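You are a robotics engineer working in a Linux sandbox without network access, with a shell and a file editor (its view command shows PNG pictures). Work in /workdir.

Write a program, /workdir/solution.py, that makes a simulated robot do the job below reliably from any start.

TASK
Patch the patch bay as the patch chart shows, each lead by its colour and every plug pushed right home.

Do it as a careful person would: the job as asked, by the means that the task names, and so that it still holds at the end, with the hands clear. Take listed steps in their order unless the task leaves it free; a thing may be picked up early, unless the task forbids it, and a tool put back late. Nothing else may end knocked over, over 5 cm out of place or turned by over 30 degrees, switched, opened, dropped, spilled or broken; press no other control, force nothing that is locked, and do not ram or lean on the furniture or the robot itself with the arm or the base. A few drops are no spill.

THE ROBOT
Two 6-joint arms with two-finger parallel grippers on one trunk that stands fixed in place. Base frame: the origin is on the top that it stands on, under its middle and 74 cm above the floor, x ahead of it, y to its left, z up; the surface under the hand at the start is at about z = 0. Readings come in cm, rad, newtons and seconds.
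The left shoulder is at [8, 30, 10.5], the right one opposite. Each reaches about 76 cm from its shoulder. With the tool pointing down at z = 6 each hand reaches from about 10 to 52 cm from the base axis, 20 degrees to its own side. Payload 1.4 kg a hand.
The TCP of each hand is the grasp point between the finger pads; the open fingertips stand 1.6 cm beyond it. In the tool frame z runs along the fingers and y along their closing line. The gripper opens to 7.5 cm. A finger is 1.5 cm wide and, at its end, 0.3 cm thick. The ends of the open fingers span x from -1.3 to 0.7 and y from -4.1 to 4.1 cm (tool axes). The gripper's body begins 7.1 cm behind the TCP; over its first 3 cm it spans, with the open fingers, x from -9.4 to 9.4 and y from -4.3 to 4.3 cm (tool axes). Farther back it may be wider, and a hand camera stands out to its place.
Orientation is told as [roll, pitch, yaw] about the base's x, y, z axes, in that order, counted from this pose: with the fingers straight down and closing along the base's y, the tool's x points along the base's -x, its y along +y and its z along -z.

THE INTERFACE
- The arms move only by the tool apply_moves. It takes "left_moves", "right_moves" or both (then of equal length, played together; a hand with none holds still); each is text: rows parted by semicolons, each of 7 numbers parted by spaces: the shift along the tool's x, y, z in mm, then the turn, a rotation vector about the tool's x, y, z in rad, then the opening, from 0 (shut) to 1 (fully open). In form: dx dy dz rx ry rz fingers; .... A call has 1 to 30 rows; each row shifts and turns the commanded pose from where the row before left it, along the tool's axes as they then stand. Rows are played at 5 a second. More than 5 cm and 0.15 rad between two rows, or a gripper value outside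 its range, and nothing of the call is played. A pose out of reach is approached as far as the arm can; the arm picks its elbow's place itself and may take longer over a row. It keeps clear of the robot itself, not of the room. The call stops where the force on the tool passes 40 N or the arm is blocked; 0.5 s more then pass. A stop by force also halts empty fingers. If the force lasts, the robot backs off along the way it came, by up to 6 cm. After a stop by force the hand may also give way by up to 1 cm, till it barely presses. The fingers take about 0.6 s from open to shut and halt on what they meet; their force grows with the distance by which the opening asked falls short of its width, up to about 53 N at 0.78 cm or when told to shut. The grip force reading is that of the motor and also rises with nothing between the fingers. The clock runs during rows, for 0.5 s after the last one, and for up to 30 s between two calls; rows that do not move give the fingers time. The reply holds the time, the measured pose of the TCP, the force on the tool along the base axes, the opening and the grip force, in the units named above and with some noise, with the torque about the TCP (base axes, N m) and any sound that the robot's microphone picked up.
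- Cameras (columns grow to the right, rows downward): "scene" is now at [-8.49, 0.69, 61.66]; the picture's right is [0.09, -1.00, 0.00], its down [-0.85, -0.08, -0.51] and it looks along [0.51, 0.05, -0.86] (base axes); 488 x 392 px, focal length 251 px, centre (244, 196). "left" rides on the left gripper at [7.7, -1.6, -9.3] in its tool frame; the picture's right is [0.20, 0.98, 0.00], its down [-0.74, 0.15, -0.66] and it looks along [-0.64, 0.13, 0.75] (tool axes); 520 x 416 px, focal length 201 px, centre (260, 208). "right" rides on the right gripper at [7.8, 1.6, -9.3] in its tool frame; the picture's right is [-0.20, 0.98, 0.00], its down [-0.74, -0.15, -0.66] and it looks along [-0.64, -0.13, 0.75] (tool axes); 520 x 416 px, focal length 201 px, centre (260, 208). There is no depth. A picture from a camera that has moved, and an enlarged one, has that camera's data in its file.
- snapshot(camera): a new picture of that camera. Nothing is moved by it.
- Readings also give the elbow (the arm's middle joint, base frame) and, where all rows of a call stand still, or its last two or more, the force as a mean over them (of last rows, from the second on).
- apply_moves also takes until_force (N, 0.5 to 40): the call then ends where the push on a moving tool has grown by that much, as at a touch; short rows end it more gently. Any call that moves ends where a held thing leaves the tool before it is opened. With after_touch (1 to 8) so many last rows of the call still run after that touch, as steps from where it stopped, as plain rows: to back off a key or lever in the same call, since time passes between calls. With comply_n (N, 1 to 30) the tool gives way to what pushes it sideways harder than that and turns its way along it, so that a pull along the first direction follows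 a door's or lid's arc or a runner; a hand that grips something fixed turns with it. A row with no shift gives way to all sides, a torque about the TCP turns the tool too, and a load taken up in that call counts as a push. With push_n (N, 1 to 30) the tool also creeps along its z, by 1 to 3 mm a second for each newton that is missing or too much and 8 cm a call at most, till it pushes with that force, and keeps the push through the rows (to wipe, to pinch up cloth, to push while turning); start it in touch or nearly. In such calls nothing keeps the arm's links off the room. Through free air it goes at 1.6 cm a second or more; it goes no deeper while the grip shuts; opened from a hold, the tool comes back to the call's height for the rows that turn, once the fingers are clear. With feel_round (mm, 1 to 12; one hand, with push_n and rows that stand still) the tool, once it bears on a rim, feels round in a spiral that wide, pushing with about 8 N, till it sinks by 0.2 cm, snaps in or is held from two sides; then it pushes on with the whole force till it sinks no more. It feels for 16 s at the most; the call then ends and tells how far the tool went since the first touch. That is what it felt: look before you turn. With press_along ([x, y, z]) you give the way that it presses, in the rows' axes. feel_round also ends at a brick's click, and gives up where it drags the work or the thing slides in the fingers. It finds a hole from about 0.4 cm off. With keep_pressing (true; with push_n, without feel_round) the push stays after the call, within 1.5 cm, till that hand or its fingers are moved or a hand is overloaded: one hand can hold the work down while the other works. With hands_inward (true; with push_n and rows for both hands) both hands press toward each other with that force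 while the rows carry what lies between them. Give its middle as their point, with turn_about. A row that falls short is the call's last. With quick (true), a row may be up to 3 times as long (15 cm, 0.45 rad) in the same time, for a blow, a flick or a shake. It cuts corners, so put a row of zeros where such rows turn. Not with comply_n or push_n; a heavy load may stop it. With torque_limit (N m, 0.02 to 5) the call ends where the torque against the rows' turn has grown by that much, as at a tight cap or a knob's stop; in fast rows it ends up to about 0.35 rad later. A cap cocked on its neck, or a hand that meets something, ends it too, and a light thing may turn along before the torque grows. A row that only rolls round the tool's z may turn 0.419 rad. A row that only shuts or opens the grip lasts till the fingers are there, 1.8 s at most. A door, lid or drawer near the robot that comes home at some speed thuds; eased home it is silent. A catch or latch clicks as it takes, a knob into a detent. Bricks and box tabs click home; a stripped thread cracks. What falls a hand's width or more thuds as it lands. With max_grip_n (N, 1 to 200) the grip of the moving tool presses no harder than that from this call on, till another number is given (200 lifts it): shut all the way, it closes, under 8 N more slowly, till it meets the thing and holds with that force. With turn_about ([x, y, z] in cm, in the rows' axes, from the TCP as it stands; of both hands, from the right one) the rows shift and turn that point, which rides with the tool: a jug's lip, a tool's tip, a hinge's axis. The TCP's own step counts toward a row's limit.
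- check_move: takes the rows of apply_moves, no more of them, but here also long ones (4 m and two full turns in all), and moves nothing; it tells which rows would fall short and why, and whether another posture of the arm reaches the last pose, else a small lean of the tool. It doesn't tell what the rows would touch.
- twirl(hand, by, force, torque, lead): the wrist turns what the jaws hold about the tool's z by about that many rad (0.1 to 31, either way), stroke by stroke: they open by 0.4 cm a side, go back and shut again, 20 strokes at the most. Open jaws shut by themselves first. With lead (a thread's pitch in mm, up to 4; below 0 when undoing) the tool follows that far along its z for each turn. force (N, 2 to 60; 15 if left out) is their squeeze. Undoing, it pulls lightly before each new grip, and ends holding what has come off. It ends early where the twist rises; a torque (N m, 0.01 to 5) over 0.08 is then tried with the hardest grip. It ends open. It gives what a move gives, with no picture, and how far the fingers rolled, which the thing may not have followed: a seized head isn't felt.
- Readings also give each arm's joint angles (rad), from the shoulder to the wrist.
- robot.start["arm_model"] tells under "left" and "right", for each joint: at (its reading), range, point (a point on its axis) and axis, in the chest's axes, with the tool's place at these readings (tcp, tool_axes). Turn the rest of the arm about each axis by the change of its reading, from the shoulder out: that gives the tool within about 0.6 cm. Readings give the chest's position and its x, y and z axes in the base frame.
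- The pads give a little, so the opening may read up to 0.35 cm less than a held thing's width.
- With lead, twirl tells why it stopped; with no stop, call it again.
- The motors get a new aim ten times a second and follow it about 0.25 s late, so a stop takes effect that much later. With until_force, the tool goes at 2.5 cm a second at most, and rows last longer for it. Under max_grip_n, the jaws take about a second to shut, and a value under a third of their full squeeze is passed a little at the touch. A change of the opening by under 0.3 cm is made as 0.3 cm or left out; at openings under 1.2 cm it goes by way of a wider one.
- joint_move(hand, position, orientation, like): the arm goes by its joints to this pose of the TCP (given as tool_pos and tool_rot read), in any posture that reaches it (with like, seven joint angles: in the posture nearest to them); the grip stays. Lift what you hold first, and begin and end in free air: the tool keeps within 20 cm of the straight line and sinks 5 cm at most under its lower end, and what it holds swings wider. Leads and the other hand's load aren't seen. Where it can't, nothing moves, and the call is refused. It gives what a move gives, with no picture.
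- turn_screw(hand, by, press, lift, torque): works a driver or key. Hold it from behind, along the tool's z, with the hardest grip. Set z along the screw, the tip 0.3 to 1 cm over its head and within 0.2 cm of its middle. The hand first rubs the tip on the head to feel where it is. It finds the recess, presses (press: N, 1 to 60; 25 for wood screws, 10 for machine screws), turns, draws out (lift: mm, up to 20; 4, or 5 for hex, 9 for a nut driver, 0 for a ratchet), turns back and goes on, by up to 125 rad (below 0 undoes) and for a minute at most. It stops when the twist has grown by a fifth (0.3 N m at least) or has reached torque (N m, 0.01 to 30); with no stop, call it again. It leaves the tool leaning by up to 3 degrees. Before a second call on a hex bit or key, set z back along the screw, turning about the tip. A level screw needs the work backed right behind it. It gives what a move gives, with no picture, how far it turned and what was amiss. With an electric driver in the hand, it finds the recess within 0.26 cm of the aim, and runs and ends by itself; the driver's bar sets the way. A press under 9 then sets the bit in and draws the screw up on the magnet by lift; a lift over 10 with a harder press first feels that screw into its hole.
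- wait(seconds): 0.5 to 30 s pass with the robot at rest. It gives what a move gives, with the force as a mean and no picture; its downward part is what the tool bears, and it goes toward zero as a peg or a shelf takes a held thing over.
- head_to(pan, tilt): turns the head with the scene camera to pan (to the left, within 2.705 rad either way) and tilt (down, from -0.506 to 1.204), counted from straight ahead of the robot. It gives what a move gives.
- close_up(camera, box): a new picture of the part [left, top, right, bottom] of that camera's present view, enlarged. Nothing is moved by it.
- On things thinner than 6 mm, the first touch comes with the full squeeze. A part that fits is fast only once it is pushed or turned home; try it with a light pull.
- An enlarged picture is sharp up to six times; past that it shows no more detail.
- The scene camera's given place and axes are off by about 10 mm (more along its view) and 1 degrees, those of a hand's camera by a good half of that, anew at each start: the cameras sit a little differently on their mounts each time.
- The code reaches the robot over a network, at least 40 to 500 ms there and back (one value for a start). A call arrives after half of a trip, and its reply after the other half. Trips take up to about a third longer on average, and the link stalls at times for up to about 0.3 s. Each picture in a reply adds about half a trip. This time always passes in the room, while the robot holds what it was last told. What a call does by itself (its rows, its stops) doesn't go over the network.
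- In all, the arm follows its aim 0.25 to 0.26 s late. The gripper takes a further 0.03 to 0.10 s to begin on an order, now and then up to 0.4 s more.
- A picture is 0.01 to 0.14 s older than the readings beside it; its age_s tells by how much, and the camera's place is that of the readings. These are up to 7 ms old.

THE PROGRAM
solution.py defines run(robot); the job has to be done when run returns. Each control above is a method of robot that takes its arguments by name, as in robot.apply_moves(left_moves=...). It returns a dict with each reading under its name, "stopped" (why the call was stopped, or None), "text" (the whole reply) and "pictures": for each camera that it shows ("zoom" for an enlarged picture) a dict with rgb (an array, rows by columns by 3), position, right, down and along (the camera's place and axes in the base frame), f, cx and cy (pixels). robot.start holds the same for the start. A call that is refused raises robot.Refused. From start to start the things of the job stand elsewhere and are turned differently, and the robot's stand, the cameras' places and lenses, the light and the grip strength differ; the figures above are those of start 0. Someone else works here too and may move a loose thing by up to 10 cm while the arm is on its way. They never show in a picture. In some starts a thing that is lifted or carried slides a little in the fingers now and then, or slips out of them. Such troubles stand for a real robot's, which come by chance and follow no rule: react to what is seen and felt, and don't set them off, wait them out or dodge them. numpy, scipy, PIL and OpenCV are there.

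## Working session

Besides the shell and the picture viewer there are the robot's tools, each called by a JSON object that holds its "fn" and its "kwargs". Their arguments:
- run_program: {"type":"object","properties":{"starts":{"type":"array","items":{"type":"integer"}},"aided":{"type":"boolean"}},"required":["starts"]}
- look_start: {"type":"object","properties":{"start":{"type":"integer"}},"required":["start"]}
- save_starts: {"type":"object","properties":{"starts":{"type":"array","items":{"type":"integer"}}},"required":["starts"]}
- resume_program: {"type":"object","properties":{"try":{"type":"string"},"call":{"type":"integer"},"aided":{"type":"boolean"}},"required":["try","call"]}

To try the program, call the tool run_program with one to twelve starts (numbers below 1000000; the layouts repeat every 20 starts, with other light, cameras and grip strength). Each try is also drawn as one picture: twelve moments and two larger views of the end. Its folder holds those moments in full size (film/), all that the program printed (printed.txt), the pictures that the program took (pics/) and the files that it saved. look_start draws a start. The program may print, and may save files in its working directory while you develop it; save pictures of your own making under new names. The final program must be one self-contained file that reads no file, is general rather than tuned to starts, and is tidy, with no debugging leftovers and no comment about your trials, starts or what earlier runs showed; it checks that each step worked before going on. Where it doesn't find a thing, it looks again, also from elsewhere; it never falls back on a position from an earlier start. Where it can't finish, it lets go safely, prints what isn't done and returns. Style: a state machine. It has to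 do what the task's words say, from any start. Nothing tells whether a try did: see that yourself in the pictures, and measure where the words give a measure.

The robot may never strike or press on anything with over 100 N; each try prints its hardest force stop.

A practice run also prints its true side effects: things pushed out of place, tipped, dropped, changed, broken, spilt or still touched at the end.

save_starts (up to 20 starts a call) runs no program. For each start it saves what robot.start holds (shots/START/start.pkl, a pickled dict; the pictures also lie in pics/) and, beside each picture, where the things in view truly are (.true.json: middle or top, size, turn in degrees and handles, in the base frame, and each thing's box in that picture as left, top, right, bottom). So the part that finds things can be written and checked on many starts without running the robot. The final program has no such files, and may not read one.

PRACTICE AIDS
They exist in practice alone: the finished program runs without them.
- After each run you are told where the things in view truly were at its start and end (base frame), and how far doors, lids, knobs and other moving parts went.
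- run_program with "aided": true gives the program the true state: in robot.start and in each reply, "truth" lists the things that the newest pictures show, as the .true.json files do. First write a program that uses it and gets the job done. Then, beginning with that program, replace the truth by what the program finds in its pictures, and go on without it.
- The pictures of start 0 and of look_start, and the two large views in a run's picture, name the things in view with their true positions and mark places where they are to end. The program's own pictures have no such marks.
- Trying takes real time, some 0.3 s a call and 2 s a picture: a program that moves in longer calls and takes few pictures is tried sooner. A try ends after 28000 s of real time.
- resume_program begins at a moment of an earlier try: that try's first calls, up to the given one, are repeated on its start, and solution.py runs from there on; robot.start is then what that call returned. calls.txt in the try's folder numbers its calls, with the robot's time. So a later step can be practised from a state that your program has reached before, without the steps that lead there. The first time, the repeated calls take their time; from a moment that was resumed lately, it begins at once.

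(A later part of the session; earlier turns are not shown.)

```bash
cd /workdir && sed -n 1,380p src/k_job.py
```

```text
# ---------------------------------------------------------------- the job

PUSHES = (14, 18, 22, 24)              # newtons, one for each round of rocking
LOOKOUTS = ((40, 25, -75), (20, 14, -10), (26, 30, 0))      # x, y and bearing from which the left hand looks round
PIN_WIDTH, BARREL_WIDTH = (0.3, 0.8), (1.0, 1.55)           # what the fingers read when they hold these
TRIES = 14                             # setbacks that one lead may cost
STRIKES = 5                            # setbacks in a row before the hands lay their plugs down


class State(enum.Enum):
    SET_UP = enum.auto()
    SURVEY = enum.auto()
    SEARCH = enum.auto()
    APPROACH = enum.auto()
    PICK = enum.auto()
    FREE = enum.auto()
    SHIFT = enum.auto()
    OFFER = enum.auto()
    TAKE = enum.auto()
    DRAW = enum.auto()
    AIM = enum.auto()
    ENTER = enum.auto()
    PRESS = enum.auto()
    REGRIP = enum.auto()
    PULL = enum.auto()
    RELEASE = enum.auto()
    REVISIT = enum.auto()
    RECOVER = enum.auto()
    DONE = enum.auto()


class Patcher:
    """The state machine. Each state is a method that returns the next one."""

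    def __init__(self, robot):
        self.link = Link(robot)
        self.arms = {arm.side: arm for arm in (Arm(self.link, 'left'), Arm(self.link, 'right'))}
        self.giver, self.taker = self.arms.values()
        self.room = Room(self.arms)
        self.head = self.chart = self.print_ = None
        self.setbacks = Counter()      # by colour
        self.strikes = 0
        self.sides = {}                # the side from which a lead was last picked up, by colour
        self.catches = {}              # where a lead is caught under the bay, by colour
        self.fumbles = Counter()       # tries at the loose plug of a lead that is half patched, by colour
        self.proud = {}                # jacks whose plug isn't known to be home, and how often it was revisited
        self.pinched = set()           # jacks where something has kept a plug from going home
        # The lead in hand: its colour, the plug to pick and how, and where the rest of it lies.
        self.colour = self.plug = self.by_pin = self.grasp = self.bias = self.end = None
        # The plug being plugged in: its jack, the hand's bearing, and how deep it is in at least.
        self.jack = self.held = self.target = self.yaw = self.least = self.regripped = None

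    def run(self):
        state = State.SET_UP
        while state is not State.DONE:
            note('=====', state.name, self.colour, self.jack, self.link.readings['clock'])  #DBG
            try:
                state = getattr(self, state.name.lower())()
            except (Setback, self.link.robot.Refused) as trouble:
                print(f'{state.name}: {trouble}')
                note('SETBACK', state.name, trouble)  #DBG
                self.setbacks[self.colour] += 1
                self.strikes += STRIKES if isinstance(trouble, BadHold) else 1
                self.room.vary(self.setbacks[self.colour])
                state = State.RECOVER
        self.report()

    def report(self):
        if self.chart is None:
            print('Not done: the bay and its chart were not made out, so nothing is patched.')
            return
        left = [f'{colour} in {("back", "front")[row]} jack {column + 1}'
                for colour in self.chart for row, column in self.open_jacks(colour)]
        left += [f'the plug in {("back", "front")[row]} jack {column + 1} pushed home' for row, column in self.proud]
        print('Not done: ' + ', '.join(left) if left else 'All leads are patched.')

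    # -- what is known

    def open_jacks(self, colour):
        return [jack for jack in enumerate(self.chart[colour]) if jack not in self.room.seated]

    def plugged_jack(self, colour):
        return next((jack for jack, other in self.room.seated.items() if other == colour), None)

    def tether(self, arm):
        """The rear of the present lead's other plug, if that is plugged in or in the other hand."""
        other, jack = self.arms[-arm.side], self.plugged_jack(self.colour)
        if other.load is not None:
            return rear(placed(other.load, other.pose))
        return None if jack is None else self.room.mouth(jack) + 2 * BARREL_HALF * UP

    def leash(self, arm):
        """The point that holds the present lead, and how far from it the hand may lay its plug."""
        if self.colour in self.catches:
            return self.catches[self.colour], flat_distance(self.catches[self.colour], arm.pose.p) - 1
        return (arm.pose.p, np.inf) if self.tether(arm) is None else (self.tether(arm), TETHER - 4)

    def pickers(self, colour):
        """The sides that may pick a lead up: those whose other hand reaches its jacks well."""
        merits = {side: min(plugging_way(self.room, self.arms[-side], jack)[0] for jack in self.open_jacks(colour))
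                  for side in self.arms}
        return [side for side in merits if merits[side] > max(merits.values()) - 2.5]

    def depth(self):
        """How deep the pin is in its jack, by the last look."""
        return max(self.target.depth(self.held.plug), self.least)

    def onward(self):
        """The state that follows from what the hands hold."""
        if self.taker.load is None:
            return State.SURVEY if self.giver.load is None else State.OFFER
        unheld = self.giver.load is None and self.plugged_jack(self.colour) is None
        return State.DRAW if unheld and self.setbacks[self.colour] < TRIES - 3 else State.AIM

    def check_grip(self, arm, width):
        if not width[0] < arm.gap < width[1]:
            arm.load = None
            raise Setback(f"the {arm.hand} hand hasn't got the {self.colour} plug: its fingers are {arm.gap} cm apart")

    # -- moving about

    def is_parked(self, arm):
        return np.linalg.norm(arm.pose.p - parked(arm.side).p) < 3

    def travel(self, arm, goal, then=()):
        """Takes a hand to a pose by the best way that the robot allows."""
        first = steps(arm.pose, ready(arm.side), 3.0, 0.13) if self.is_parked(arm) else []
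        ways = routes(self.room, arm, first[-1] if first else arm.pose, goal)
        best = next(ways)
        way = next((way for way in itertools.chain([best], ways) if arm.reaches(first + way)), best)
        arm.follow([*first, *way, *then])

    def carry(self, goal):
        """Takes the taker to a pose at the bay. The giver comes along if it holds the lead's other plug."""
        if self.giver.load is None:
            self.travel(self.taker, goal)
            return
        self.check_grip(self.giver, PIN_WIDTH)
        wait = waiting_pose(self.room, self.giver, [goal, self.target.pose(self.held.plug, self.yaw, -2.0)])
        note('wait', wait.p, wait.R[:, 2])  #DBG
        self.link.follow(in_step({arm: next(routes(self.room, arm, arm.pose, pose, alone=True))
                                  for arm, pose in ((self.giver, wait), (self.taker, goal))}))

    def park(self, arm):
        if not self.is_parked(arm):
            self.travel(arm, ready(arm.side), steps(ready(arm.side), parked(arm.side), 3.0, 0.13))

    def back_off(self, arm, shift):
        arm.glide(eased(arm.side, shifted(arm.pose, shift)), 2.0)

    def lay_down(self, arm):
        """Puts the hand's plug on the table where it can be picked up again."""
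        lay = resting_pose(self.room, arm.side, arm.pose, arm.load, self.pickers(self.colour), *self.leash(arm))
        if lay is None:
            raise Setback('there is no free place for the plug')
        self.travel(arm, shifted(lay, 2.5 * UP))
        arm.glide(lay, 1.0)
        arm.grip(BARREL_GAP)
        arm.load = None
        self.back_off(arm, 4 * UP)

    # -- finding out what to do next

    def set_up(self):
        """Clears the view, then reads the bay and the chart."""
        for arm in self.arms.values():
            self.park(arm)
            for lean in (-0.3, -0.3, None):
                if calibrate(arm) or lean is None:
                    break
                arm.glide(Pose(arm.pose.p, arm.pose.R @ turn([0, -lean, 0])))
        self.head = Head(self.link, HEAD_TILT - 0.08 * self.setbacks[None])
        panel, view = self.head.find_bay(blank_print(), JACK_PATCHES)
        self.print_ = top_view(view, view.grey, panel, PRINT_HALF, PRINT_SCALE)[0]
        self.room.bay = self.head.set_level(panel)
        self.room.edges = [table_edge(self.head.lens, side) for side in (1, -1)]
        self.chart, self.room.board = self.head.read_chart()
        print('Chart (back jack, front jack):', {colour: (a + 1, b + 1) for colour, (a, b) in self.chart.items()})
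        note('edges', self.room.edges, 'board', self.room.board.p, self.room.board.R[:, 0])  #DBG
        return State.SURVEY

    def survey(self):
        """Checks the bay, finds the loose plugs and chooses the next one."""
        self.colour, self.strikes = None, 0
        for arm in self.arms.values():
            self.park(arm)
        self.check_bay()
        wanted = [colour for colour in self.chart if self.open_jacks(colour) and self.setbacks[colour] < TRIES]
        for self.jack, visits in self.proud.items():
            if visits < (1 if wanted else 4):
                self.colour = self.room.seated[self.jack]
                self.set_giver(-max(self.arms, key=lambda side: plugging_way(self.room, self.arms[side], self.jack)[0]))
                return State.REVISIT
        if not wanted:
            return State.DONE
        self.room.vary(0)
        self.find_loose()
        self.find_catches()
        begun = [colour for colour in wanted if self.plugged_jack(colour) is not None]
        if self.choose(begun or wanted):
            return State.APPROACH
        self.colour = min(begun or wanted, key=lambda colour: self.setbacks[colour])
        if not begun:
            return State.SEARCH
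        # The loose plug is out of reach or sight: its lead is unplugged to draw it into the open.
        self.jack, self.fumbles[self.colour] = self.plugged_jack(self.colour), 0
        self.proud.pop(self.jack, None)
        self.set_giver(self.sides[self.colour])
        self.setbacks[self.colour] += 1
        return State.REVISIT

    def set_giver(self, side):
        self.giver, self.taker = self.arms[side], self.arms[-side]

    def check_bay(self):
        """Finds the bay again, and takes a jack that shows empty off the list of those done."""
        panel, view = self.head.find_bay(self.print_, JACK_PATCHES + LABEL_PATCHES, self.room.bay)
        self.room.bay = level_pose(panel)
        mark(view, 'bay', panel=panel, whole=True)  #DBG
        for jack in list(self.room.seated):
            patch = (*JACKS[jack][:2], 1.0, 1.0)
            worths = match_patches(view, self.print_, [patch], panel, 0.25)[2]
            if worths.max(initial=0) > 0.85:
                print(f'The {self.room.seated.pop(jack)} plug has come out of its jack.')
                note('NOTE came out', jack)  #DBG
                self.proud.pop(jack, None)

    def find_loose(self):
        """Lists the plugs that the head sees lying about."""
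        views = [self.head.look(np.array([[x, y * side, 0] for x in (8, 50) for y in (-4, 50)])) for side in (1, -1)]
        self.room.loose = []
        for colour in filter(self.open_jacks, self.chart):
            plugs = best_apart([plug for view in views for plug in lying_plugs(view, self.room, colour)])
            self.room.loose += [(colour, plug) for plug in plugs if self.may_be(colour, plug)][:len(self.open_jacks(colour))]
        for view in views: mark(view, 'survey', [p for _, p in self.room.loose], whole=True)  #DBG
        note('loose', [(c[0], p.centre.round(1).tolist(), round(bearing(p.axis)), round(p.score, 2)) for c, p in self.room.loose])  #DBG

    def may_be(self, colour, plug):
        """Whether a plug that seems to lie there can be the loose one of its lead."""
        if colour == self.colour and self.taker.load is not None:
            return flat_distance(plug.centre, self.taker.pose.p) < CABLE
        jack = self.plugged_jack(colour)
        return jack is None or flat_distance(plug.centre, self.room.mouth(jack)) < CABLE

    def find_catches(self):
        """Notes which of the leads that lie as they were found run under the bay."""
        for colour in set(self.chart) - set(self.sides):
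            found = [self.room.catch(plug) for other, plug in self.room.loose if other == colour]
            place, length = max(found, key=lambda catch: catch[1], default=(None, 0))
            self.catches.pop(colour, None)
            if length > 0:
                self.catches[colour] = place
        note('catches', self.catches)  #DBG

    def choose(self, wanted):
        """Settles on a loose plug and a hand for it: caught leads first, then near ones."""
        choices = []
        for colour in wanted:
            caught, begun, pickers = colour in self.catches, self.plugged_jack(colour) is not None, self.pickers(colour)
            plugs = [plug for other, plug in self.room.loose if other == colour and self.fumbles[colour] < 2]
            self.room.vary(self.setbacks[colour])
            for k, (plug, by_pin) in enumerate(itertools.product(plugs, {begun, not caught})):
                grasp = best_grasp(self.room, plug, pickers if by_pin else self.arms, by_pin)
                if grasp is None:
                    continue
                end = next((other.centre for other in plugs if other is not plug), plug.centre)
                cost = grasp.cost + 0.7 * self.setbacks[colour] + 12 * max(0.6 - plug.score, 0) + 4 * self.room.whims[-1 - k]
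                if caught:
                    cost += 0.3 * flat_distance(plug.centre, self.catches[colour]) - 12
                else:
                    # The lead's bend turns with the plug, and its other end should not come round toward the bay.
                    swings_back = grasp.side * (end - plug.centre) @ np.cross(plug.axis, UP) > 0
                    cost += 5 * (not by_pin) + 2 * swings_back - 3 * (colour in self.sides) + 0.08 * abs(plug.centre + end)[1]
                choices.append((cost, colour, plug, by_pin, grasp.side, end))
        if choices:
            _, self.colour, self.plug, self.by_pin, side, self.end = min(choices, key=lambda choice: choice[0])
            self.set_giver(side)
            self.room.vary(self.setbacks[self.colour])
            self.fumbles[self.colour] += self.plugged_jack(self.colour) is not None
        return bool(choices)

    def search(self):
        """Looks for a plug with the hands' cameras, which also see behind the bay and under the leads."""
        for arm in self.arms.values():
            for x, y, yaw in LOOKOUTS:
                self.travel(arm, eased(arm.side, Pose(np.array([x, y * arm.side, 15.0]), tool_axes(yaw * arm.side, 0))))
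                view = arm.look().placed(arm.pose)
                self.room.loose = [(colour, plug) for colour, plug in self.room.loose if colour != self.colour]
                self.room.loose += [(self.colour, plug) for plug in lying_plugs(view, self.room, self.colour)[:2]]
                mark(view, 'search', [p for _, p in self.room.loose])  #DBG
                if self.choose([self.colour]):
                    self.park(self.taker)
                    return State.APPROACH
            self.park(arm)
        raise Setback(f'no {self.colour} plug is in view and within reach')

    # -- picking up

    def plan_grasp(self):
        """The grasp in the hand's own readings, which are off from the room by `bias`."""
        plug = self.plug._replace(centre=self.plug.centre - self.bias)
        for self.by_pin in (True, False) if self.by_pin and self.tether(self.giver) is None else (self.by_pin,):
            self.grasp = best_grasp(self.room, plug, [self.giver.side], self.by_pin, 0.0)
            if self.grasp is not None:
                note('grasp', self.by_pin, round(self.grasp.cost, 1), self.giver.hand, self.grasp.pose.p, self.grasp.pose.R[:, 2], self.grasp.gap, 'bias', self.bias)  #DBG
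                return shifted(self.grasp.pose, self.bias)
        raise Setback(f'the {self.colour} plug lies where the {self.giver.hand} hand cannot take it')

    def adopt_plug(self, seen):
        """Takes the hand's sight of the chosen plug for the last one; a small difference is put down to the readings."""
        bias = (self.bias + seen.centre - self.plug.centre) * [1, 1, 0]
        self.bias = bias if np.linalg.norm(bias) < 2.2 else np.zeros(3)
        self.room.loose = [(colour, plug) for colour, plug in self.room.loose if plug is not self.plug]
        self.plug = seen

    def approach(self):
        """Brings the hand over the plug, and follows the plug if it has been moved."""
        arm = self.giver
        arm.opening, self.bias = LOOKING_GAP / STROKE, np.zeros(3)
        for _ in range(3):
            pose = self.plan_grasp()
            hovers = [eased(arm.side, shifted(pose, pose.R @ [x, 0, z])) for x, z in ((-3.5, -7), (0, -7), (2, -7), (0, -11))]
            self.travel(arm, max(hovers, key=lambda hover: min(self.room.clearance(arm.side, hover, LOOKING_GAP), 1.5)))
            view, expected = arm.look().placed(arm.pose), self.plug
            found = [plug for plug in lying_plugs(view, self.room, self.colour, expected.centre, 13) if self.may_be(self.colour, plug)]
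            mark(view, 'hover', found, whole=True, colour=self.colour, guess=expected)  #DBG
            note('hover', [((p.centre - expected.centre).round(1).tolist(), round(bearing(p.axis)), round(p.score, 2)) for p in found])  #DBG
            if not any(flat_distance(plug.centre, expected.centre) < 3 for plug in found):
                found += filter(None, [sight_lying(arm, self.colour, expected)])
            if not found:
                break
            seen = max(found, key=lambda plug: plug.score - 0.1 * min(flat_distance(plug.centre, expected.centre), 4))
            stayed = flat_distance(seen.centre, expected.centre) < 3 and abs(seen.axis @ expected.axis) > 0.85
            self.adopt_plug(seen._replace(axis=np.sign(seen.axis @ expected.axis) * seen.axis) if stayed else seen)
            if stayed:
                return State.PICK
        raise Setback(f"the {self.colour} plug isn't where it was seen")

    def line_up(self):
        """Holds the hand just over the plug till a close look agrees with where it is; gives the grasp."""
        arm, pose = self.giver, self.plan_grasp()
        for _ in range(3):
            above = shifted(pose, -2.5 * pose.R[:, 2])
            if self.room.clearance(arm.side, shifted(above, -self.bias), LOOKING_GAP) < 0:
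                arm.opening = self.grasp.gap / STROKE
            if np.linalg.norm(rotvec(arm.pose.R.T @ pose.R)) > 0.6:
                self.travel(arm, eased(arm.side, shifted(above, 2 * UP)))
            arm.glide(above, 2.0)
            seen = sight_lying(arm, self.colour, self.plug)
            if seen is None:
                raise Setback(f"the {self.colour} plug isn't under the hand")
            self.adopt_plug(seen)
            pose = self.plan_grasp()
            if np.linalg.norm(pose.p - 2.5 * pose.R[:, 2] - arm.pose.p) < 1.8 and np.linalg.norm(rotvec(arm.pose.R.T @ pose.R)) < 0.3:
                break
        return pose

    def pinch(self, pose, inward):
        """Comes down to a grasp and shuts the fingers, `inward` cm farther from the plug's tip."""
        arm, ahead = self.giver, heading(bearing(self.plug.axis))
        arm.opening, goal = self.grasp.gap / STROKE, shifted(pose, -inward * ahead)
        near = shifted(goal, 1.8 * (UP if self.by_pin else -pose.R[:, 2]))
        arm.follow(steps(arm.pose, near, 0.6, 0.06) + steps(near, shifted(goal, -0.3 * UP), 0.6, 0.06), free=False)
        arm.grip(0)
        for _ in range(2):
            if self.by_pin and PIN_WIDTH[1] <= arm.gap < BARREL_WIDTH[1]:
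                # The fingers' slanted edges have met the barrel.
                arm.grip(self.grasp.gap)
                goal = shifted(goal, 0.55 * ahead)
                arm.follow([shifted(goal, 0.6 * UP), shifted(goal, 0.6 * UP), goal, shifted(goal, -0.3 * UP)], free=False)
                arm.grip(0)

    def pick(self):
        """Takes the plug by its pin, or by its barrel if it first has to be freed or laid elsewhere."""
        arm = self.giver
        for miss in range(2):
            if miss:
                arm.grip(LOOKING_GAP)
            pose = self.line_up()
            self.pinch(pose, self.by_pin * (0.5 * miss + 0.4 * (self.plug.axis[2] < -0.15)))
```

```bash
cd /workdir && sed -n 380,705p src/k_job.py; cat src/x_debug.py t.py
```

```text
            self.pinch(pose, self.by_pin * (0.5 * miss + 0.4 * (self.plug.axis[2] < -0.15)))
            if arm.gap > PIN_WIDTH[0]:
                break
        width = PIN_WIDTH if self.by_pin else BARREL_WIDTH
        self.check_grip(arm, width)
        arm.load, self.sides[self.colour] = within(self.plug, pose), arm.side
        self.back_off(arm, 2.2 * UP - 0.5 * pose.R[:, 2])
        self.check_grip(arm, width)
        if self.by_pin:
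            self.strikes = 0
            return self.onward()
        return State.FREE if self.colour in self.catches else State.SHIFT

    def free(self):
        """Draws the lead out from under the bay. It is free once it follows the hand without holding it back."""
        arm = self.giver
        path = way_out(self.room, arm.side, arm.pose, arm.load, self.catches[self.colour])
        arm.follow(path, free=False)
        held_back = np.linalg.norm(arm.pose.p - path[-1].p)
        note('free', self.catches[self.colour], path[0].p, path[-1].p, held_back)  #DBG
        arm.relax()
        self.check_grip(arm, BARREL_WIDTH)
        if held_back < 2 and np.linalg.norm(arm.pose.p - self.catches[self.colour]) > CABLE - 5:
            del self.catches[self.colour]
        return State.SHIFT

    def shift(self):
        """Lays the giver's plug where its pin can be taken."""
        self.lay_down(self.giver)
        self.setbacks[self.colour] += 0.5
        return State.SURVEY

    # -- handing over

    def offer(self):
        """Trails the lead to the front, from under any other, and stands its plug up between the hands."""
        arm, tether = self.giver, self.tether(self.giver)
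        self.check_grip(arm, PIN_WIDTH)
        if not self.is_parked(self.taker):
            self.travel(self.taker, ready(self.taker.side))
        way = meeting(self.room, arm.side, arm.load, self.end if tether is None else tether, tether is not None)
        note('meeting', way.give.p, way.yaw)  #DBG
        x, y, z = arm.pose.p
        front = eased(arm.side, Pose(np.array([min(x, way.give.p[0]), np.clip(y, -20, 20), z]), arm.pose.R))
        if (tether is None and flat_distance(front.p, arm.pose.p) > 3 and leeway(joints_for(arm.side, front)) > 0.04
                and self.room.clearance(arm.side, front, arm.gap, arm.load) > 1):
            self.travel(arm, front)
        self.travel(arm, way.give)
        self.check_grip(arm, PIN_WIDTH)
        if np.linalg.norm(arm.pose.p - way.give.p) > 2 and tether is None:
            self.catches[self.colour] = self.room.catch(self.plug)[0]
            return State.SHIFT
        self.yaw, self.end = way.yaw, way.give.p
        return State.TAKE

    def close_in(self, offered, yaw):
        """Shuts the taker's fingers round the offered barrel. Gives the plug in its axes, or None after backing off."""
        taker, plug, planned = self.taker, offered, barrel_hold(offered, yaw)
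        # Wide fingers pass a cable that leans aside, but would take in one that hangs down again.
        taker.opening, gap = WIDE_GAP / STROKE, LOOKING_GAP if self.plugged_jack(self.colour) is None else WIDE_GAP - 1
        self.travel(taker, stand_off(planned, 5))
        for look, distance in enumerate((2.2, 0, 0, 0, 0)):
            plug = sight_offered(taker, self.colour, plug._replace(axis=unit(plug.axis + offered.axis)), 1.0 if look else 2.8)
            if plug is None:
                break
            taker.opening = gap / STROKE
            seen = within(plug, taker.pose)
            note('offer', *seen[:2])  #DBG
            if np.all(np.abs(seen.centre - HOLD) < np.array([0.35, 0.3, 0.3]) + 0.1 * max(look - 2, 0)):
                taker.grip(0)
                if BARREL_WIDTH[0] < taker.gap < BARREL_WIDTH[1]:
                    return seen._replace(centre=seen.centre * [1, 0, 1], axis=unit(seen.axis * [1, 0, 1]))
                note('NOTE gap', taker.gap)  #DBG
                taker.grip(gap)
                break
            x, _, z = within(plug, planned).axis
            hold = barrel_hold(plug, yaw, np.clip(np.degrees(np.arctan2(x, z)), HOLD_ANGLE - 5, HOLD_ANGLE + 6))
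            taker.glide(stand_off(hold, distance), 1.0)
        taker.glide(stand_off(planned, 5), 1.5)
        return None

    def take(self):
        """The taker takes the plug by its barrel, and the giver makes room."""
        giver, taker = self.giver, self.taker
        for swing in (0, -15, 15):
            self.check_grip(giver, PIN_WIDTH)
            seen = self.close_in(placed(giver.load, giver.pose), self.yaw + swing * giver.side)
            if seen is not None:
                break
        else:
            raise Setback(f"the {taker.hand} hand doesn't get round the {self.colour} plug")
        giver.grip(LETTING_GAP)
        giver.load, taker.load, self.strikes = None, seen, 0
        self.held = Held(taker, self.colour, seen)
        giver.glide(backed_off(giver.pose), 2.0)
        self.park(giver)
        self.held.measure()
        return self.onward()

    def draw(self):
        """Lifts the lead till it hangs free and lays it out straight, so that the giver can pick its second plug."""
        arm = self.taker
        self.check_grip(arm, BARREL_WIDTH)
        if self.room.from_bay(arm.pose.p * [1, 1, 0] + UP) < 2:
            self.back_off(arm, UP * max(HANG_Z - 8 - arm.pose.p[2], 1))
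        (hang, low, end), likely = drawing_way(self.room, arm, [plug for colour, plug in self.room.loose if colour != self.colour])
        note('draw', hang.p, round(bearing(hang.R[:, 2])), end.p, round(bearing(-end.R[:, 0])), end.R[:, 2], 'likely', likely.centre)  #DBG
        arm.follow(sweep(arm.side, arm.pose, hang, 1.2) + [hang] * 12)
        mark(self.head.look(np.array([[x, y, z] for x, z in ((8, 0), (30, 30)) for y in (-25, 25)])), 'hang')  #DBG
        arm.follow(sweep(arm.side, hang, low, 1.5) + sweep(arm.side, low, end, 1.5))
        self.check_grip(arm, BARREL_WIDTH)
        self.find_loose()
        self.plug = max([plug for colour, plug in self.room.loose if colour == self.colour], default=likely,
                        key=lambda plug: plug.score - 0.02 * flat_distance(plug.centre, likely.centre))
        note('drawn', self.plug.centre - likely.centre, round(bearing(self.plug.axis) - bearing(likely.axis)))  #DBG
        self.end, self.by_pin = end.p, True
        return State.APPROACH

    # -- plugging in

    def find_jack(self):
        """Finds the panel from a little way off, then takes the hand over the jack."""
        held, target, arm = self.held, self.target, self.taker
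        for back in (7, 10, 4, 13):
            self.yaw = plugging_way(self.room, arm, self.jack, held.plug)[1]
            if leeway(joints_for(arm.side, target.pose(held.plug, self.yaw, -PIN_LENGTH))) < 0:
                raise BadHold(f"the {arm.hand} hand doesn't reach the jack")
            aside = -back * heading(self.yaw) @ target.panel.R.T
            self.carry(eased(arm.side, target.pose(held.plug, self.yaw, 4.5, aside)))
            if arm.load is not None:
                held.measure()
                arm.load = held.plug
            expected = target.mouth
            if not target.search():
                continue
            self.room.bay = level_pose(target.panel)
            if flat_distance(target.mouth, expected) < 4:
                self.carry(target.pose(held.plug, self.yaw, 2.6))
                return
        raise Setback("the hand's camera doesn't find the panel")

    def aim(self):
        """Brings the plug's tip square over a jack: first the one on the taker's side, which twists the lead less."""
        self.jack = max(self.open_jacks(self.colour), key=lambda jack: self.taker.side * JACKS[jack][1])
        self.target = Target(self.taker, self.room, self.print_, self.jack)
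        self.find_jack()
        self.held.measure()
        if not self.held.views:
            raise Setback(f"the {self.colour} plug isn't to be seen in the fingers")
        return State.ENTER

    def come_down(self):
        """Lowers the tip to just over the jack, setting it right on the way."""
        held, target, arm = self.held, self.target, self.taker
        for _ in range(5):
            if not target.look(held):
                self.find_jack()
                continue
            off = target.offset(held.tip)
            if not held.views:
                arm.glide(target.pose(held.plug, self.yaw, 2.0), 1.0)
                held.measure()
            elif np.linalg.norm(off[:2]) < 0.22 and off[2] < 1.1:
                return
            arm.follow(steps(arm.pose, target.pose(held.plug, self.yaw, 1.4), 0.8, 0.05)
                       + [target.pose(held.plug, self.yaw, height) for height in (1.0, 0.7)])

    def enter(self):
        """Sets the tip into the jack's mouth. After a miss it aims the other way, or sweeps any cable off the jack."""
        held, target, arm = self.held, self.target, self.taker
        self.link.snapped, self.least, self.regripped, aside = False, 0.0, False, np.zeros(3)
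        for attempt in range(6):
            self.come_down()
            way = [(0.45, 0.0), (0.3, 0.0)]
            if attempt % 3 == 2 or self.jack in self.pinched:
                side = 1.8 * heading(bearing(target.panel.R[:, 0]) + 45 + 90 * (attempt + int(self.setbacks[self.colour])))
                way = [(0.9, side), (0.3, side), *((0.1, k * side) for k in np.linspace(1, -1, 8)), (0.5, -0.4 * side), *way]
            way += [(height, 0.0) for height in (0, -0.3, -0.7, -1.1)]
            arm.follow([target.pose(held.plug, self.yaw, height, aside + shift) for height, shift in way], free=False)
            target.look(held)
            if self.depth() > 0.5 and np.linalg.norm(target.offset(held.root)[:2]) < 0.8:
                self.room.seated[self.jack], self.proud[self.jack], arm.load = self.colour, 0, None
                return State.PRESS
            aside = (aside - 0.6 * target.offset(held.tip)) * [1, 1, 0] + 0.04 * attempt * heading(137 * attempt)
            aside *= 0.33 / max(np.linalg.norm(aside), 0.33)
            self.back_off(arm, 2.5 * UP)
            held.measure()
        raise Setback(f"the {self.colour} plug doesn't find its jack")

    def looks_home(self):
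        return self.target.look(self.held) and self.held.seen and -0.07 < self.depth() - PIN_LENGTH < 0.15

    def press(self):
        """Rocks the plug about the jack's mouth under a growing push till it is home."""
        held, target, arm = self.held, self.target, self.taker
        tip = held.tip
        for push in PUSHES[:None if self.regripped else -1]:
            upright = target.pose(held.plug, self.yaw, -min(self.depth() + 1.2, PIN_LENGTH + 0.2))
            rocks = [np.radians(4) * heading(45 * k) for k in range(9)]
            path = [Pose(target.mouth + turn(w) @ (upright.p - target.mouth), turn(w) @ upright.R)
                    for w in (np.zeros(3), *rocks, np.zeros(3))]
            arm.follow(path, free=False, push=-push * UP)
            home = self.looks_home()
            # The hand has sunk as far as the plug, but for what the plug may have slid in the fingers.
            self.least = max(self.least, -target.offset(tip)[2] - 0.9)
            note('press', push, 'snap' * self.link.snapped, round(self.least, 2), round(self.depth(), 2))  #DBG
            if self.link.snapped or home and push > 20:
                return State.RELEASE
            if push > PUSHES[0] and self.depth() < 1.4:
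                return State.PULL
            if arm.gap < BARREL_WIDTH[0] or (held.tip - tip) @ held.plug.axis < -0.7:
                break
        return State.PULL if self.regripped else State.REGRIP

    def regrip(self):
        """Takes a new hold on the plug that stands in its jack, as it may have slid in the fingers."""
        held, target, arm = self.held, self.target, self.taker
        self.regripped = True
        arm.relax()
        arm.grip(LETTING_GAP)
        target.look(held)
        depth = np.clip(self.depth(), 0.8, PIN_LENGTH)
        arm.glide(target.pose(HELD, self.yaw, 0.2 - depth), 0.6)
        arm.grip(0)
        if arm.gap < 0.2:
            self.unseat()
        self.check_grip(arm, BARREL_WIDTH)
        held.plug, held.views = within(Plug(target.mouth + (TIP - depth) * UP, -UP, 1.0), target.hand), []
        target.look(held)
        return State.PRESS if self.jack in self.proud else State.PULL

    def unseat(self):
        del self.room.seated[self.jack]
        self.proud.pop(self.jack, None)

    def pull(self):
        """Draws the plug out of its jack: it doesn't go home, or its lead has to be laid anew."""
        held, target, arm = self.held, self.target, self.taker
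        stuck, out = self.jack in self.proud, target.pose(held.plug, self.yaw, 3.0)
        arm.relax()
        arm.follow(steps(arm.pose, out, 0.7, 0.05), free=False)
        arm.relax()
        self.proud.setdefault(self.jack, 0)
        self.check_grip(arm, BARREL_WIDTH)
        if arm.pose.p[2] < out.p[2] - 2.5:
            raise Setback(f"the {self.colour} plug doesn't come out")
        self.unseat()
        arm.load = held.plug
        if stuck:
            self.pinched.add(self.jack)
            raise Setback(f"the {self.colour} plug doesn't go home")
        return self.onward()

    def release(self):
        """Lets go of the plug and makes sure that it stands home."""
        arm = self.taker
        arm.relax()
        arm.grip(LETTING_GAP)
        if not self.link.snapped and not self.looks_home():
            if self.regripped:
                raise Setback(f"the {self.colour} plug doesn't stay home")
            return State.REGRIP
        note('released', round(self.depth(), 2))  #DBG
        del self.proud[self.jack]
        self.strikes = 0
        self.back_off(arm, arm.pose.R @ [0, 0, -3.0] + 4 * UP)
        return self.onward()

    def revisit(self):
        """Comes down with open fingers round a plug that stands in its jack."""
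        arm = self.taker
        arm.opening, self.link.snapped, self.least = LETTING_GAP / STROKE, False, PIN_LENGTH
        if self.jack in self.proud:
            self.proud[self.jack] += 1
            self.least = 1.5
        self.held, self.target = Held(arm, self.colour, HELD), Target(arm, self.room, self.print_, self.jack)
        self.find_jack()
        if not self.target.look():
            raise Setback("the hand's camera has lost the panel")
        arm.glide(self.target.pose(HELD, self.yaw, -2.0), 0.8)
        return State.REGRIP

    # -- after a setback

    def recover(self):
        """Goes on with the plugs that are still held. After too many setbacks they are laid on the table."""
        go_on = self.strikes < STRIKES and self.setbacks[self.colour] < TRIES
        widths = {self.giver: PIN_WIDTH, self.taker: BARREL_WIDTH}
        for arm in sorted(widths, key=lambda arm: arm.load is not None):
            self.attempt(arm.relax)
            if arm.load is not None and arm.gap > PIN_WIDTH[0]:
                if self.room.from_bay(placed(arm.load, arm.pose).centre) < TIP + 1:
                    self.attempt(self.back_off, arm, 4.5 * UP)
                if go_on and widths[arm][0] < arm.gap < widths[arm][1]:
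                    continue
                self.attempt(self.lay_down, arm)
            arm.load = None
            self.retire(arm)
        if self.setbacks[None] >= STRIKES:
            return State.DONE
        return State.SET_UP if self.chart is None else self.onward()

    def retire(self, arm):
        """Opens a hand and parks it, in whatever way works."""
        if self.is_parked(arm):
            return
        self.attempt(arm.grip, LETTING_GAP)
        outward = heading(bearing(arm.pose.p - SHOULDER * [1, arm.side, 1]))
        if not self.attempt(self.back_off, arm, arm.pose.R @ [0.5, 0, -5.0]):
            self.attempt(self.back_off, arm, 5 * outward + 2 * UP)
        if not self.attempt(self.park, arm):
            self.attempt(arm.swing_to, parked(arm.side))

    def attempt(self, action, *arguments):
        """Tells whether an action worked."""
        try:
            action(*arguments)
        except (Setback, self.link.robot.Refused) as trouble:
            print(f'RECOVER: {trouble}')
            note('NOTE recover', action.__name__, str(trouble)[:50])  #DBG
            return False
        return True


def run(robot):
    Patcher(robot).run()


import os, pickle
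np.set_printoptions(precision=2, suppress=True, linewidth=250)
_LOG = None
_N = [0]
def _fmt(x):
    if isinstance(x, (float, np.floating)): return '%.2f' % x
    if isinstance(x, (tuple, list)): return '(' + ' '.join(_fmt(y) for y in x) + ')'
    return str(x)
def note(*a):
    global _LOG
    if _LOG is None: _LOG = open('log.txt', 'w')
    _LOG.write(' '.join(_fmt(x) for x in a) + '\n'); _LOG.flush()
def note_move(arm, r):
    ex = [l[:160] for l in r['text'].split('\n') if not l.startswith(('clock', 'left_', 'right_', 'chest', 'head', 'left joints', 'right joints'))]
    note('  mv', '%.1f' % r['clock'], arm.hand[0], arm.pose.p, 'lag', arm.aim.p - arm.pose.p, 'F', np.round(r[arm.hand + '_force']).astype(int), 'gap', arm.gap, *ex)
def mark(view, tag, plugs=(), panel=None, mouth=None, points=(), whole=False, **extra):
    im = np.clip(view.rgb[:, :, ::-1] * 1.35, 0, 255).astype(np.uint8).copy(); col = (255, 255, 0)
    ip = lambda p: tuple(int(np.clip(round(x * 16), -1e6, 1e6)) for x in p)
    for p in plugs:
        for pr in (BARREL, PIN):
            c, _ = outline(view, pr, p.centre, p.axis); cv2.polylines(im, [np.round(c * 16).astype(np.int32)], True, col, 1, cv2.LINE_AA, 4)
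    if panel is not None:
        for j in JACKS.reshape(-1, 3):
            c = view.project(panel.p + (j + 0.33 * heading(np.arange(0, 360, 30))) @ panel.R.T)
            cv2.polylines(im, [np.round(np.clip(c, -9999, 9999) * 16).astype(np.int32)], True, (255, 0, 255), 1, cv2.LINE_AA, 4)
    for p in points: cv2.circle(im, ip(p), 40, col, 1, cv2.LINE_AA, 4)
    _N[0] += 1
    plain = lambda x: [plain(y) for y in x] if isinstance(x, (list, tuple)) else x
    pickle.dump(dict(rgb=view.rgb.astype(np.uint8), position=view.eye, right=view.axes[0], down=view.axes[1], along=view.axes[2], f=view.f, cx=view.middle[0] + 0.5, cy=view.middle[1] + 0.5,
                     tone=log_colours(view.rgb[:9, :9])[2, 2] - view.logs[2, 2], plugs=plain(plugs), panel=plain(panel), **{k: plain(v) for k, v in extra.items()}), open('m%03d_%s.pkl' % (_N[0], tag), 'wb'))
    cv2.imwrite('m%03d_%s.jpg' % (_N[0], tag), im, [cv2.IMWRITE_JPEG_QUALITY, 88]); note('  pic', _N[0], tag)
_survey=Patcher.survey
def _s(self):
    if len(self.room.seated)>=10 and not self.proud: return _survey(self)
    if sum(self.setbacks.values())>=LIMIT or self.link.readings['clock']>CLOCK:
        for arm in self.arms.values(): self.park(arm)
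        return State.DONE
    return _survey(self)
Patcher.survey=_s
_recover=Patcher.recover
def _r(self):
    if sum(self.setbacks.values())>=LIMIT or self.link.readings['clock']>CLOCK: return State.DONE
    return _recover(self)
Patcher.recover=_r
LIMIT,CLOCK=8,1500
print=lambda *a:None
```

```bash
cd /workdir && cat src/f_arm.py
```

```text
# ---------------------------------------------------------------- the arms

FINGERS_DOWN = np.diag([-1.0, 1.0, -1.0])
SHOULDER, SHOULDER_OFFSET = np.array([6.0, 30.0, 10.5]), 2.0
UPPER_ARM, FOREARM, FOREARM_BEND = 26.4, np.hypot(24.5, 6.0), np.arctan2(6.0, 24.5)
WRIST, WRIST_MOTOR = 7.4, 6.8
TCP_FROM_WRIST = np.array([4.395, 0.0, 16.63])
LOWEST = np.array([-2.583, -1.536, 0.035, -1.536, 0.035, -2.059])
HIGHEST = np.array([3.019, 2.059, 3.054, 1.536, 3.107, 2.059])
SLACK = np.array([4.5, 13, 10, 8, 8, 8]) / 1000        # how far friction keeps a joint behind its aim, rad
STIFFNESS = np.array([80, 80, 80, 10, 10, 10])         # N m / rad
STROKE, FINGER_END = 7.5, 1.6


class Setback(Exception):
    """A step didn't work."""


class BadHold(Setback):
    """It can't work with the plug held as it is."""


def tool_axes(yaw, pitch):
    """Fingers that point along a bearing, `pitch` degrees up from straight down."""
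    return about_z(yaw) @ turn([0, -np.radians(pitch), 0]) @ FINGERS_DOWN


def shifted(pose, shift):
    return Pose(pose.p + shift, pose.R)


def placed(plug, pose):
    """A plug that is told in a pose's axes, in the base frame."""
    return Plug(pose.p + pose.R @ plug.centre, pose.R @ plug.axis, plug.score)


def within(plug, pose):
    return Plug((plug.centre - pose.p) @ pose.R, plug.axis @ pose.R, plug.score)


def between(a, b, share):
    return Pose(a.p + share * (b.p - a.p), a.R @ turn(share * rotvec(a.R.T @ b.R)))


def steps(a, b, length, angle):
    """Poses from a, which is left out, to b, no farther apart than given."""
    count = int(np.ceil(max(np.linalg.norm(b.p - a.p) / length, np.linalg.norm(rotvec(a.R.T @ b.R)) / angle, 1)))
    return [between(a, b, k / count) for k in range(1, count + 1)]


def joints_for(side, pose):
    """Joint angles for a pose of the left (1) or right (-1) tool; those of the stretched arm if it is too far."""
    x, z = pose.R[:, 0], pose.R[:, 2]
    wrist = pose.p - pose.R @ TCP_FROM_WRIST - SHOULDER * [1, side, 1]
    azimuth = np.arctan2(wrist[1], wrist[0])
    out = np.array([np.cos(azimuth), np.sin(azimuth), 0])
    dip = np.arctan2(-z[2], z @ out)
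    r, h = wrist @ out - SHOULDER_OFFSET - WRIST * np.cos(dip), wrist[2] + WRIST * np.sin(dip)
    span = np.hypot(r, h)
    rise = np.arctan2(h, r) + np.arccos(min((span ** 2 + UPPER_ARM ** 2 - FOREARM ** 2) / (2 * span * UPPER_ARM), 1))
    fore = FOREARM_BEND - np.arctan2(h - UPPER_ARM * np.sin(rise), r - UPPER_ARM * np.cos(rise))
    under = -np.sin(dip) * out - np.cos(dip) * UP
    roll = np.arctan2(-pose.R[:, 1] @ under, x @ under)
    swing = np.arcsin(np.clip(z[1] * out[0] - z[0] * out[1], -1, 1))
    return np.array([-side * azimuth, np.pi / 2 - rise, fore + rise, dip - fore, np.pi / 2 + side * swing, -side * roll])


def leeway(q):
    """How far the joints stay from their ends and the elbow from being stretched, in rad."""
    return min((q - LOWEST).min(), (HIGHEST - q).min(), q[2] - FOREARM_BEND - 0.3)


def links(side, q):
    """The places of the elbow, the forearm's end, the wrist and its motor, and the tool's pose, at these joint angles."""
    out = np.array([np.cos(q[0]), -side * np.sin(q[0]), 0])

    def ray(rise):
        return np.cos(rise) * out + np.sin(rise) * UP

    fore = q[1] + q[2] - np.pi / 2
    dip, swing, roll = fore + q[3], side * (q[4] - np.pi / 2), -side * q[5]
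    elbow = SHOULDER * [1, side, 1] + SHOULDER_OFFSET * out + UPPER_ARM * ray(np.pi / 2 - q[1])
    end = elbow + FOREARM * ray(FOREARM_BEND - fore)
    wrist = end + WRIST * ray(-dip)
    z = np.cos(swing) * ray(-dip) + np.sin(swing) * np.array([-out[1], out[0], 0])
    under = ray(-dip - np.pi / 2)
    x = np.cos(roll) * under + np.sin(roll) * np.cross(z, under)
    axes = np.column_stack([x, np.cross(z, x), z])
    return (elbow, end, wrist, wrist - WRIST_MOTOR * under), Pose(wrist + axes @ TCP_FROM_WRIST, axes)


def pose_at(side, q):
    return links(side, np.clip(q, LOWEST + 0.005, HIGHEST - 0.005))[1]


def eased(side, pose):
    """The pose, leaned toward or away from the shoulder as little as it takes to be within reach."""
    level = unit(np.cross(UP, pose.p - SHOULDER * [1, side, 1]))
    leaned = (Pose(pose.p, turn(np.radians(a) * level) @ pose.R) for a in sorted(range(-45, 46, 3), key=abs))
    return next((other for other in leaned if leeway(joints_for(side, other)) > 0.04), pose)


class Link:
    """The robot, its latest readings and the moves of one arm or both."""

    def __init__(self, robot):
        self.robot, self.readings = robot, robot.start
        self.snapped = False   # whether a snap has been heard since this was last cleared

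    def play(self, moves, free=True):
        """Sends each arm through its aims, one a row. Unless the way should be free, a stop by force just ends it."""
        moves = {arm: [aim for a, b in zip([arm.aim, *aims], aims) for aim in steps(a, b, 4.8, 0.145)]
                 for arm, aims in moves.items()}
        count = max(len(aims) for aims in moves.values())
        for first in range(0, count, 30):
            parts = {arm: (aims + aims[-1:] * count)[first:min(first + 30, count)] for arm, aims in moves.items()}
            self.readings = self.robot.apply_moves(**{arm.key: arm.rows(aims) for arm, aims in parts.items()})
            self.snapped |= 'snap' in self.readings['text']
            stop = self.readings['stopped'] or 'out of reach' * ('out of reach' in self.readings['text'])
            for arm, aims in parts.items():
                arm.aim = aims[-1]
                note_move(arm, self.readings)  #DBG
                if stop:
                    arm.aim = arm.pose
            if 'force' in stop and not free:
                return
            if stop:
                raise Setback(f'a move was cut short: {stop}')

    def follow(self, ways, free=True, push=None):
        """Takes each arm's tool through its poses. `push` is a force for it to bear on what it meets."""
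        self.play({arm: arm.aims(poses, push) for arm, poses in ways.items()}, free)
        for arm in ways if free else ():
            q = joints_for(arm.side, arm.pose)
            lag = np.clip(joints_for(arm.side, arm.aim) - q, -1.3 * SLACK, 1.3 * SLACK)
            arm.aim = links(arm.side, q + lag)[1]

    def picture(self, camera, box=None):
        if box is None:
            return self.robot.snapshot(camera=camera)['pictures'][camera]
        return self.robot.close_up(camera=camera, box=box)['pictures']['zoom']


def zoom_box(view, pixels, margin):
    """A box of the picture's shape that holds these pixels, or as many of them as the picture does."""
    low = np.clip(np.min(pixels, axis=0) - margin, 0, view.size)
    high = np.clip(np.max(pixels, axis=0) + margin, 0, view.size)
    half = view.size / 2 * np.clip(np.max((high - low) / view.size), 1 / 6, 1)
    middle = np.clip((low + high) / 2, half, view.size - half)
    return [int(x) for x in (*(middle - half), *(middle + half))]


class Arm:
    """One arm with its camera. Aims lead the wanted poses by the joints' friction and give."""

    def __init__(self, link, hand):
        self.link, self.hand, self.key, self.side = link, hand, f'{hand}_moves', 1 if hand == 'left' else -1
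        self.aim, self.opening = self.pose, 1.0
        self.load = None       # the plug in the fingers, in the tool's axes
        picture = link.readings['pictures'][hand]
        self.tone = white_balance(picture)
        self.lens = View(picture).within(self.pose)
        self.mount = np.zeros(3)

    @property
    def pose(self):
        position, angles = (self.link.readings[f'{self.hand}_tool_{key}'] for key in ('pos', 'rot'))
        return Pose(np.array(position), Rotation.from_euler('xyz', angles).as_matrix() @ FINGERS_DOWN)

    @property
    def gap(self):
        return self.link.readings[f'{self.hand}_finger_gap']

    def look(self, points=None, margin=0.0):
        """A view in the tool's axes; enlarged around these points of it, with a margin in cm, if any."""
        box = None
        if points is not None:
            points = np.atleast_2d(points) - self.mount
            scale = self.lens.f / np.linalg.norm(points[0] - self.lens.eye)
            box = zoom_box(self.lens, self.lens.project(points), margin * scale)
        view = View(self.link.picture(self.hand, box), self.tone)
        view.eye, view.axes = self.lens.eye + self.mount, self.lens.axes
        return view

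    def rows(self, aims):
        """The text that takes the commanded pose through these aims."""
        rows = ([*10 * (b.p - a.p) @ a.R, *rotvec(a.R.T @ b.R), self.opening] for a, b in zip([self.aim, *aims], aims))
        return ';'.join(' '.join(f'{x:.5f}' for x in row) for row in rows)

    def reaches(self, poses):
        """Whether the robot lets the tool go through these poses."""
        some = poses[::-1][::-(-len(poses) // 30)][::-1]
        return 'every row is in reach' in self.link.robot.check_move(**{self.key: self.rows(some)})['text']

    def aims(self, poses, push):
        """What to ask of the arm for the tool to go through these poses."""
        path = np.array([joints_for(self.side, pose) for pose in (self.pose, *poses)])
        aims = []
        for k in range(1, len(path)):
            lead = SLACK * np.tanh((path[min(k + 2, len(path) - 1)] - path[max(k - 3, 0)]) / 0.002)
            if push is not None:
                lead = self.give(path[k], push)
            aims.append(pose_at(self.side, path[k] + lead))
        return aims + aims[-1:]

    def follow(self, poses, free=True, push=None):
        self.link.follow({self: poses}, free, push)

    def give(self, q, force):
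        """How far each joint gives way under a force at the TCP."""
        here = links(self.side, q)[1].p
        levers = np.array([links(self.side, q + step)[1].p - here for step in 1e-5 * np.eye(6)]) / 1e-3
        return levers @ force / STIFFNESS

    def glide(self, pose, step=1.5, free=True):
        """A straight move at `step` cm a row."""
        self.follow(steps(self.pose, pose, step, 0.06 * step), free=free)

    def swing_to(self, pose):
        """Goes to a pose in any posture that reaches it."""
        angles = Rotation.from_matrix(pose.R @ FINGERS_DOWN).as_euler('xyz')
        self.link.readings = self.link.robot.joint_move(hand=self.hand, position=list(pose.p), orientation=list(angles))
        self.aim = self.pose

    def relax(self):
        """Takes off any push."""
        self.link.play({self: steps(self.aim, self.pose, 2.0, 0.08)}, free=False)

    def grip(self, gap):
        self.opening = min(gap / STROKE, 1.0)
        self.link.play({self: [self.aim] * 2}, free=False)
```

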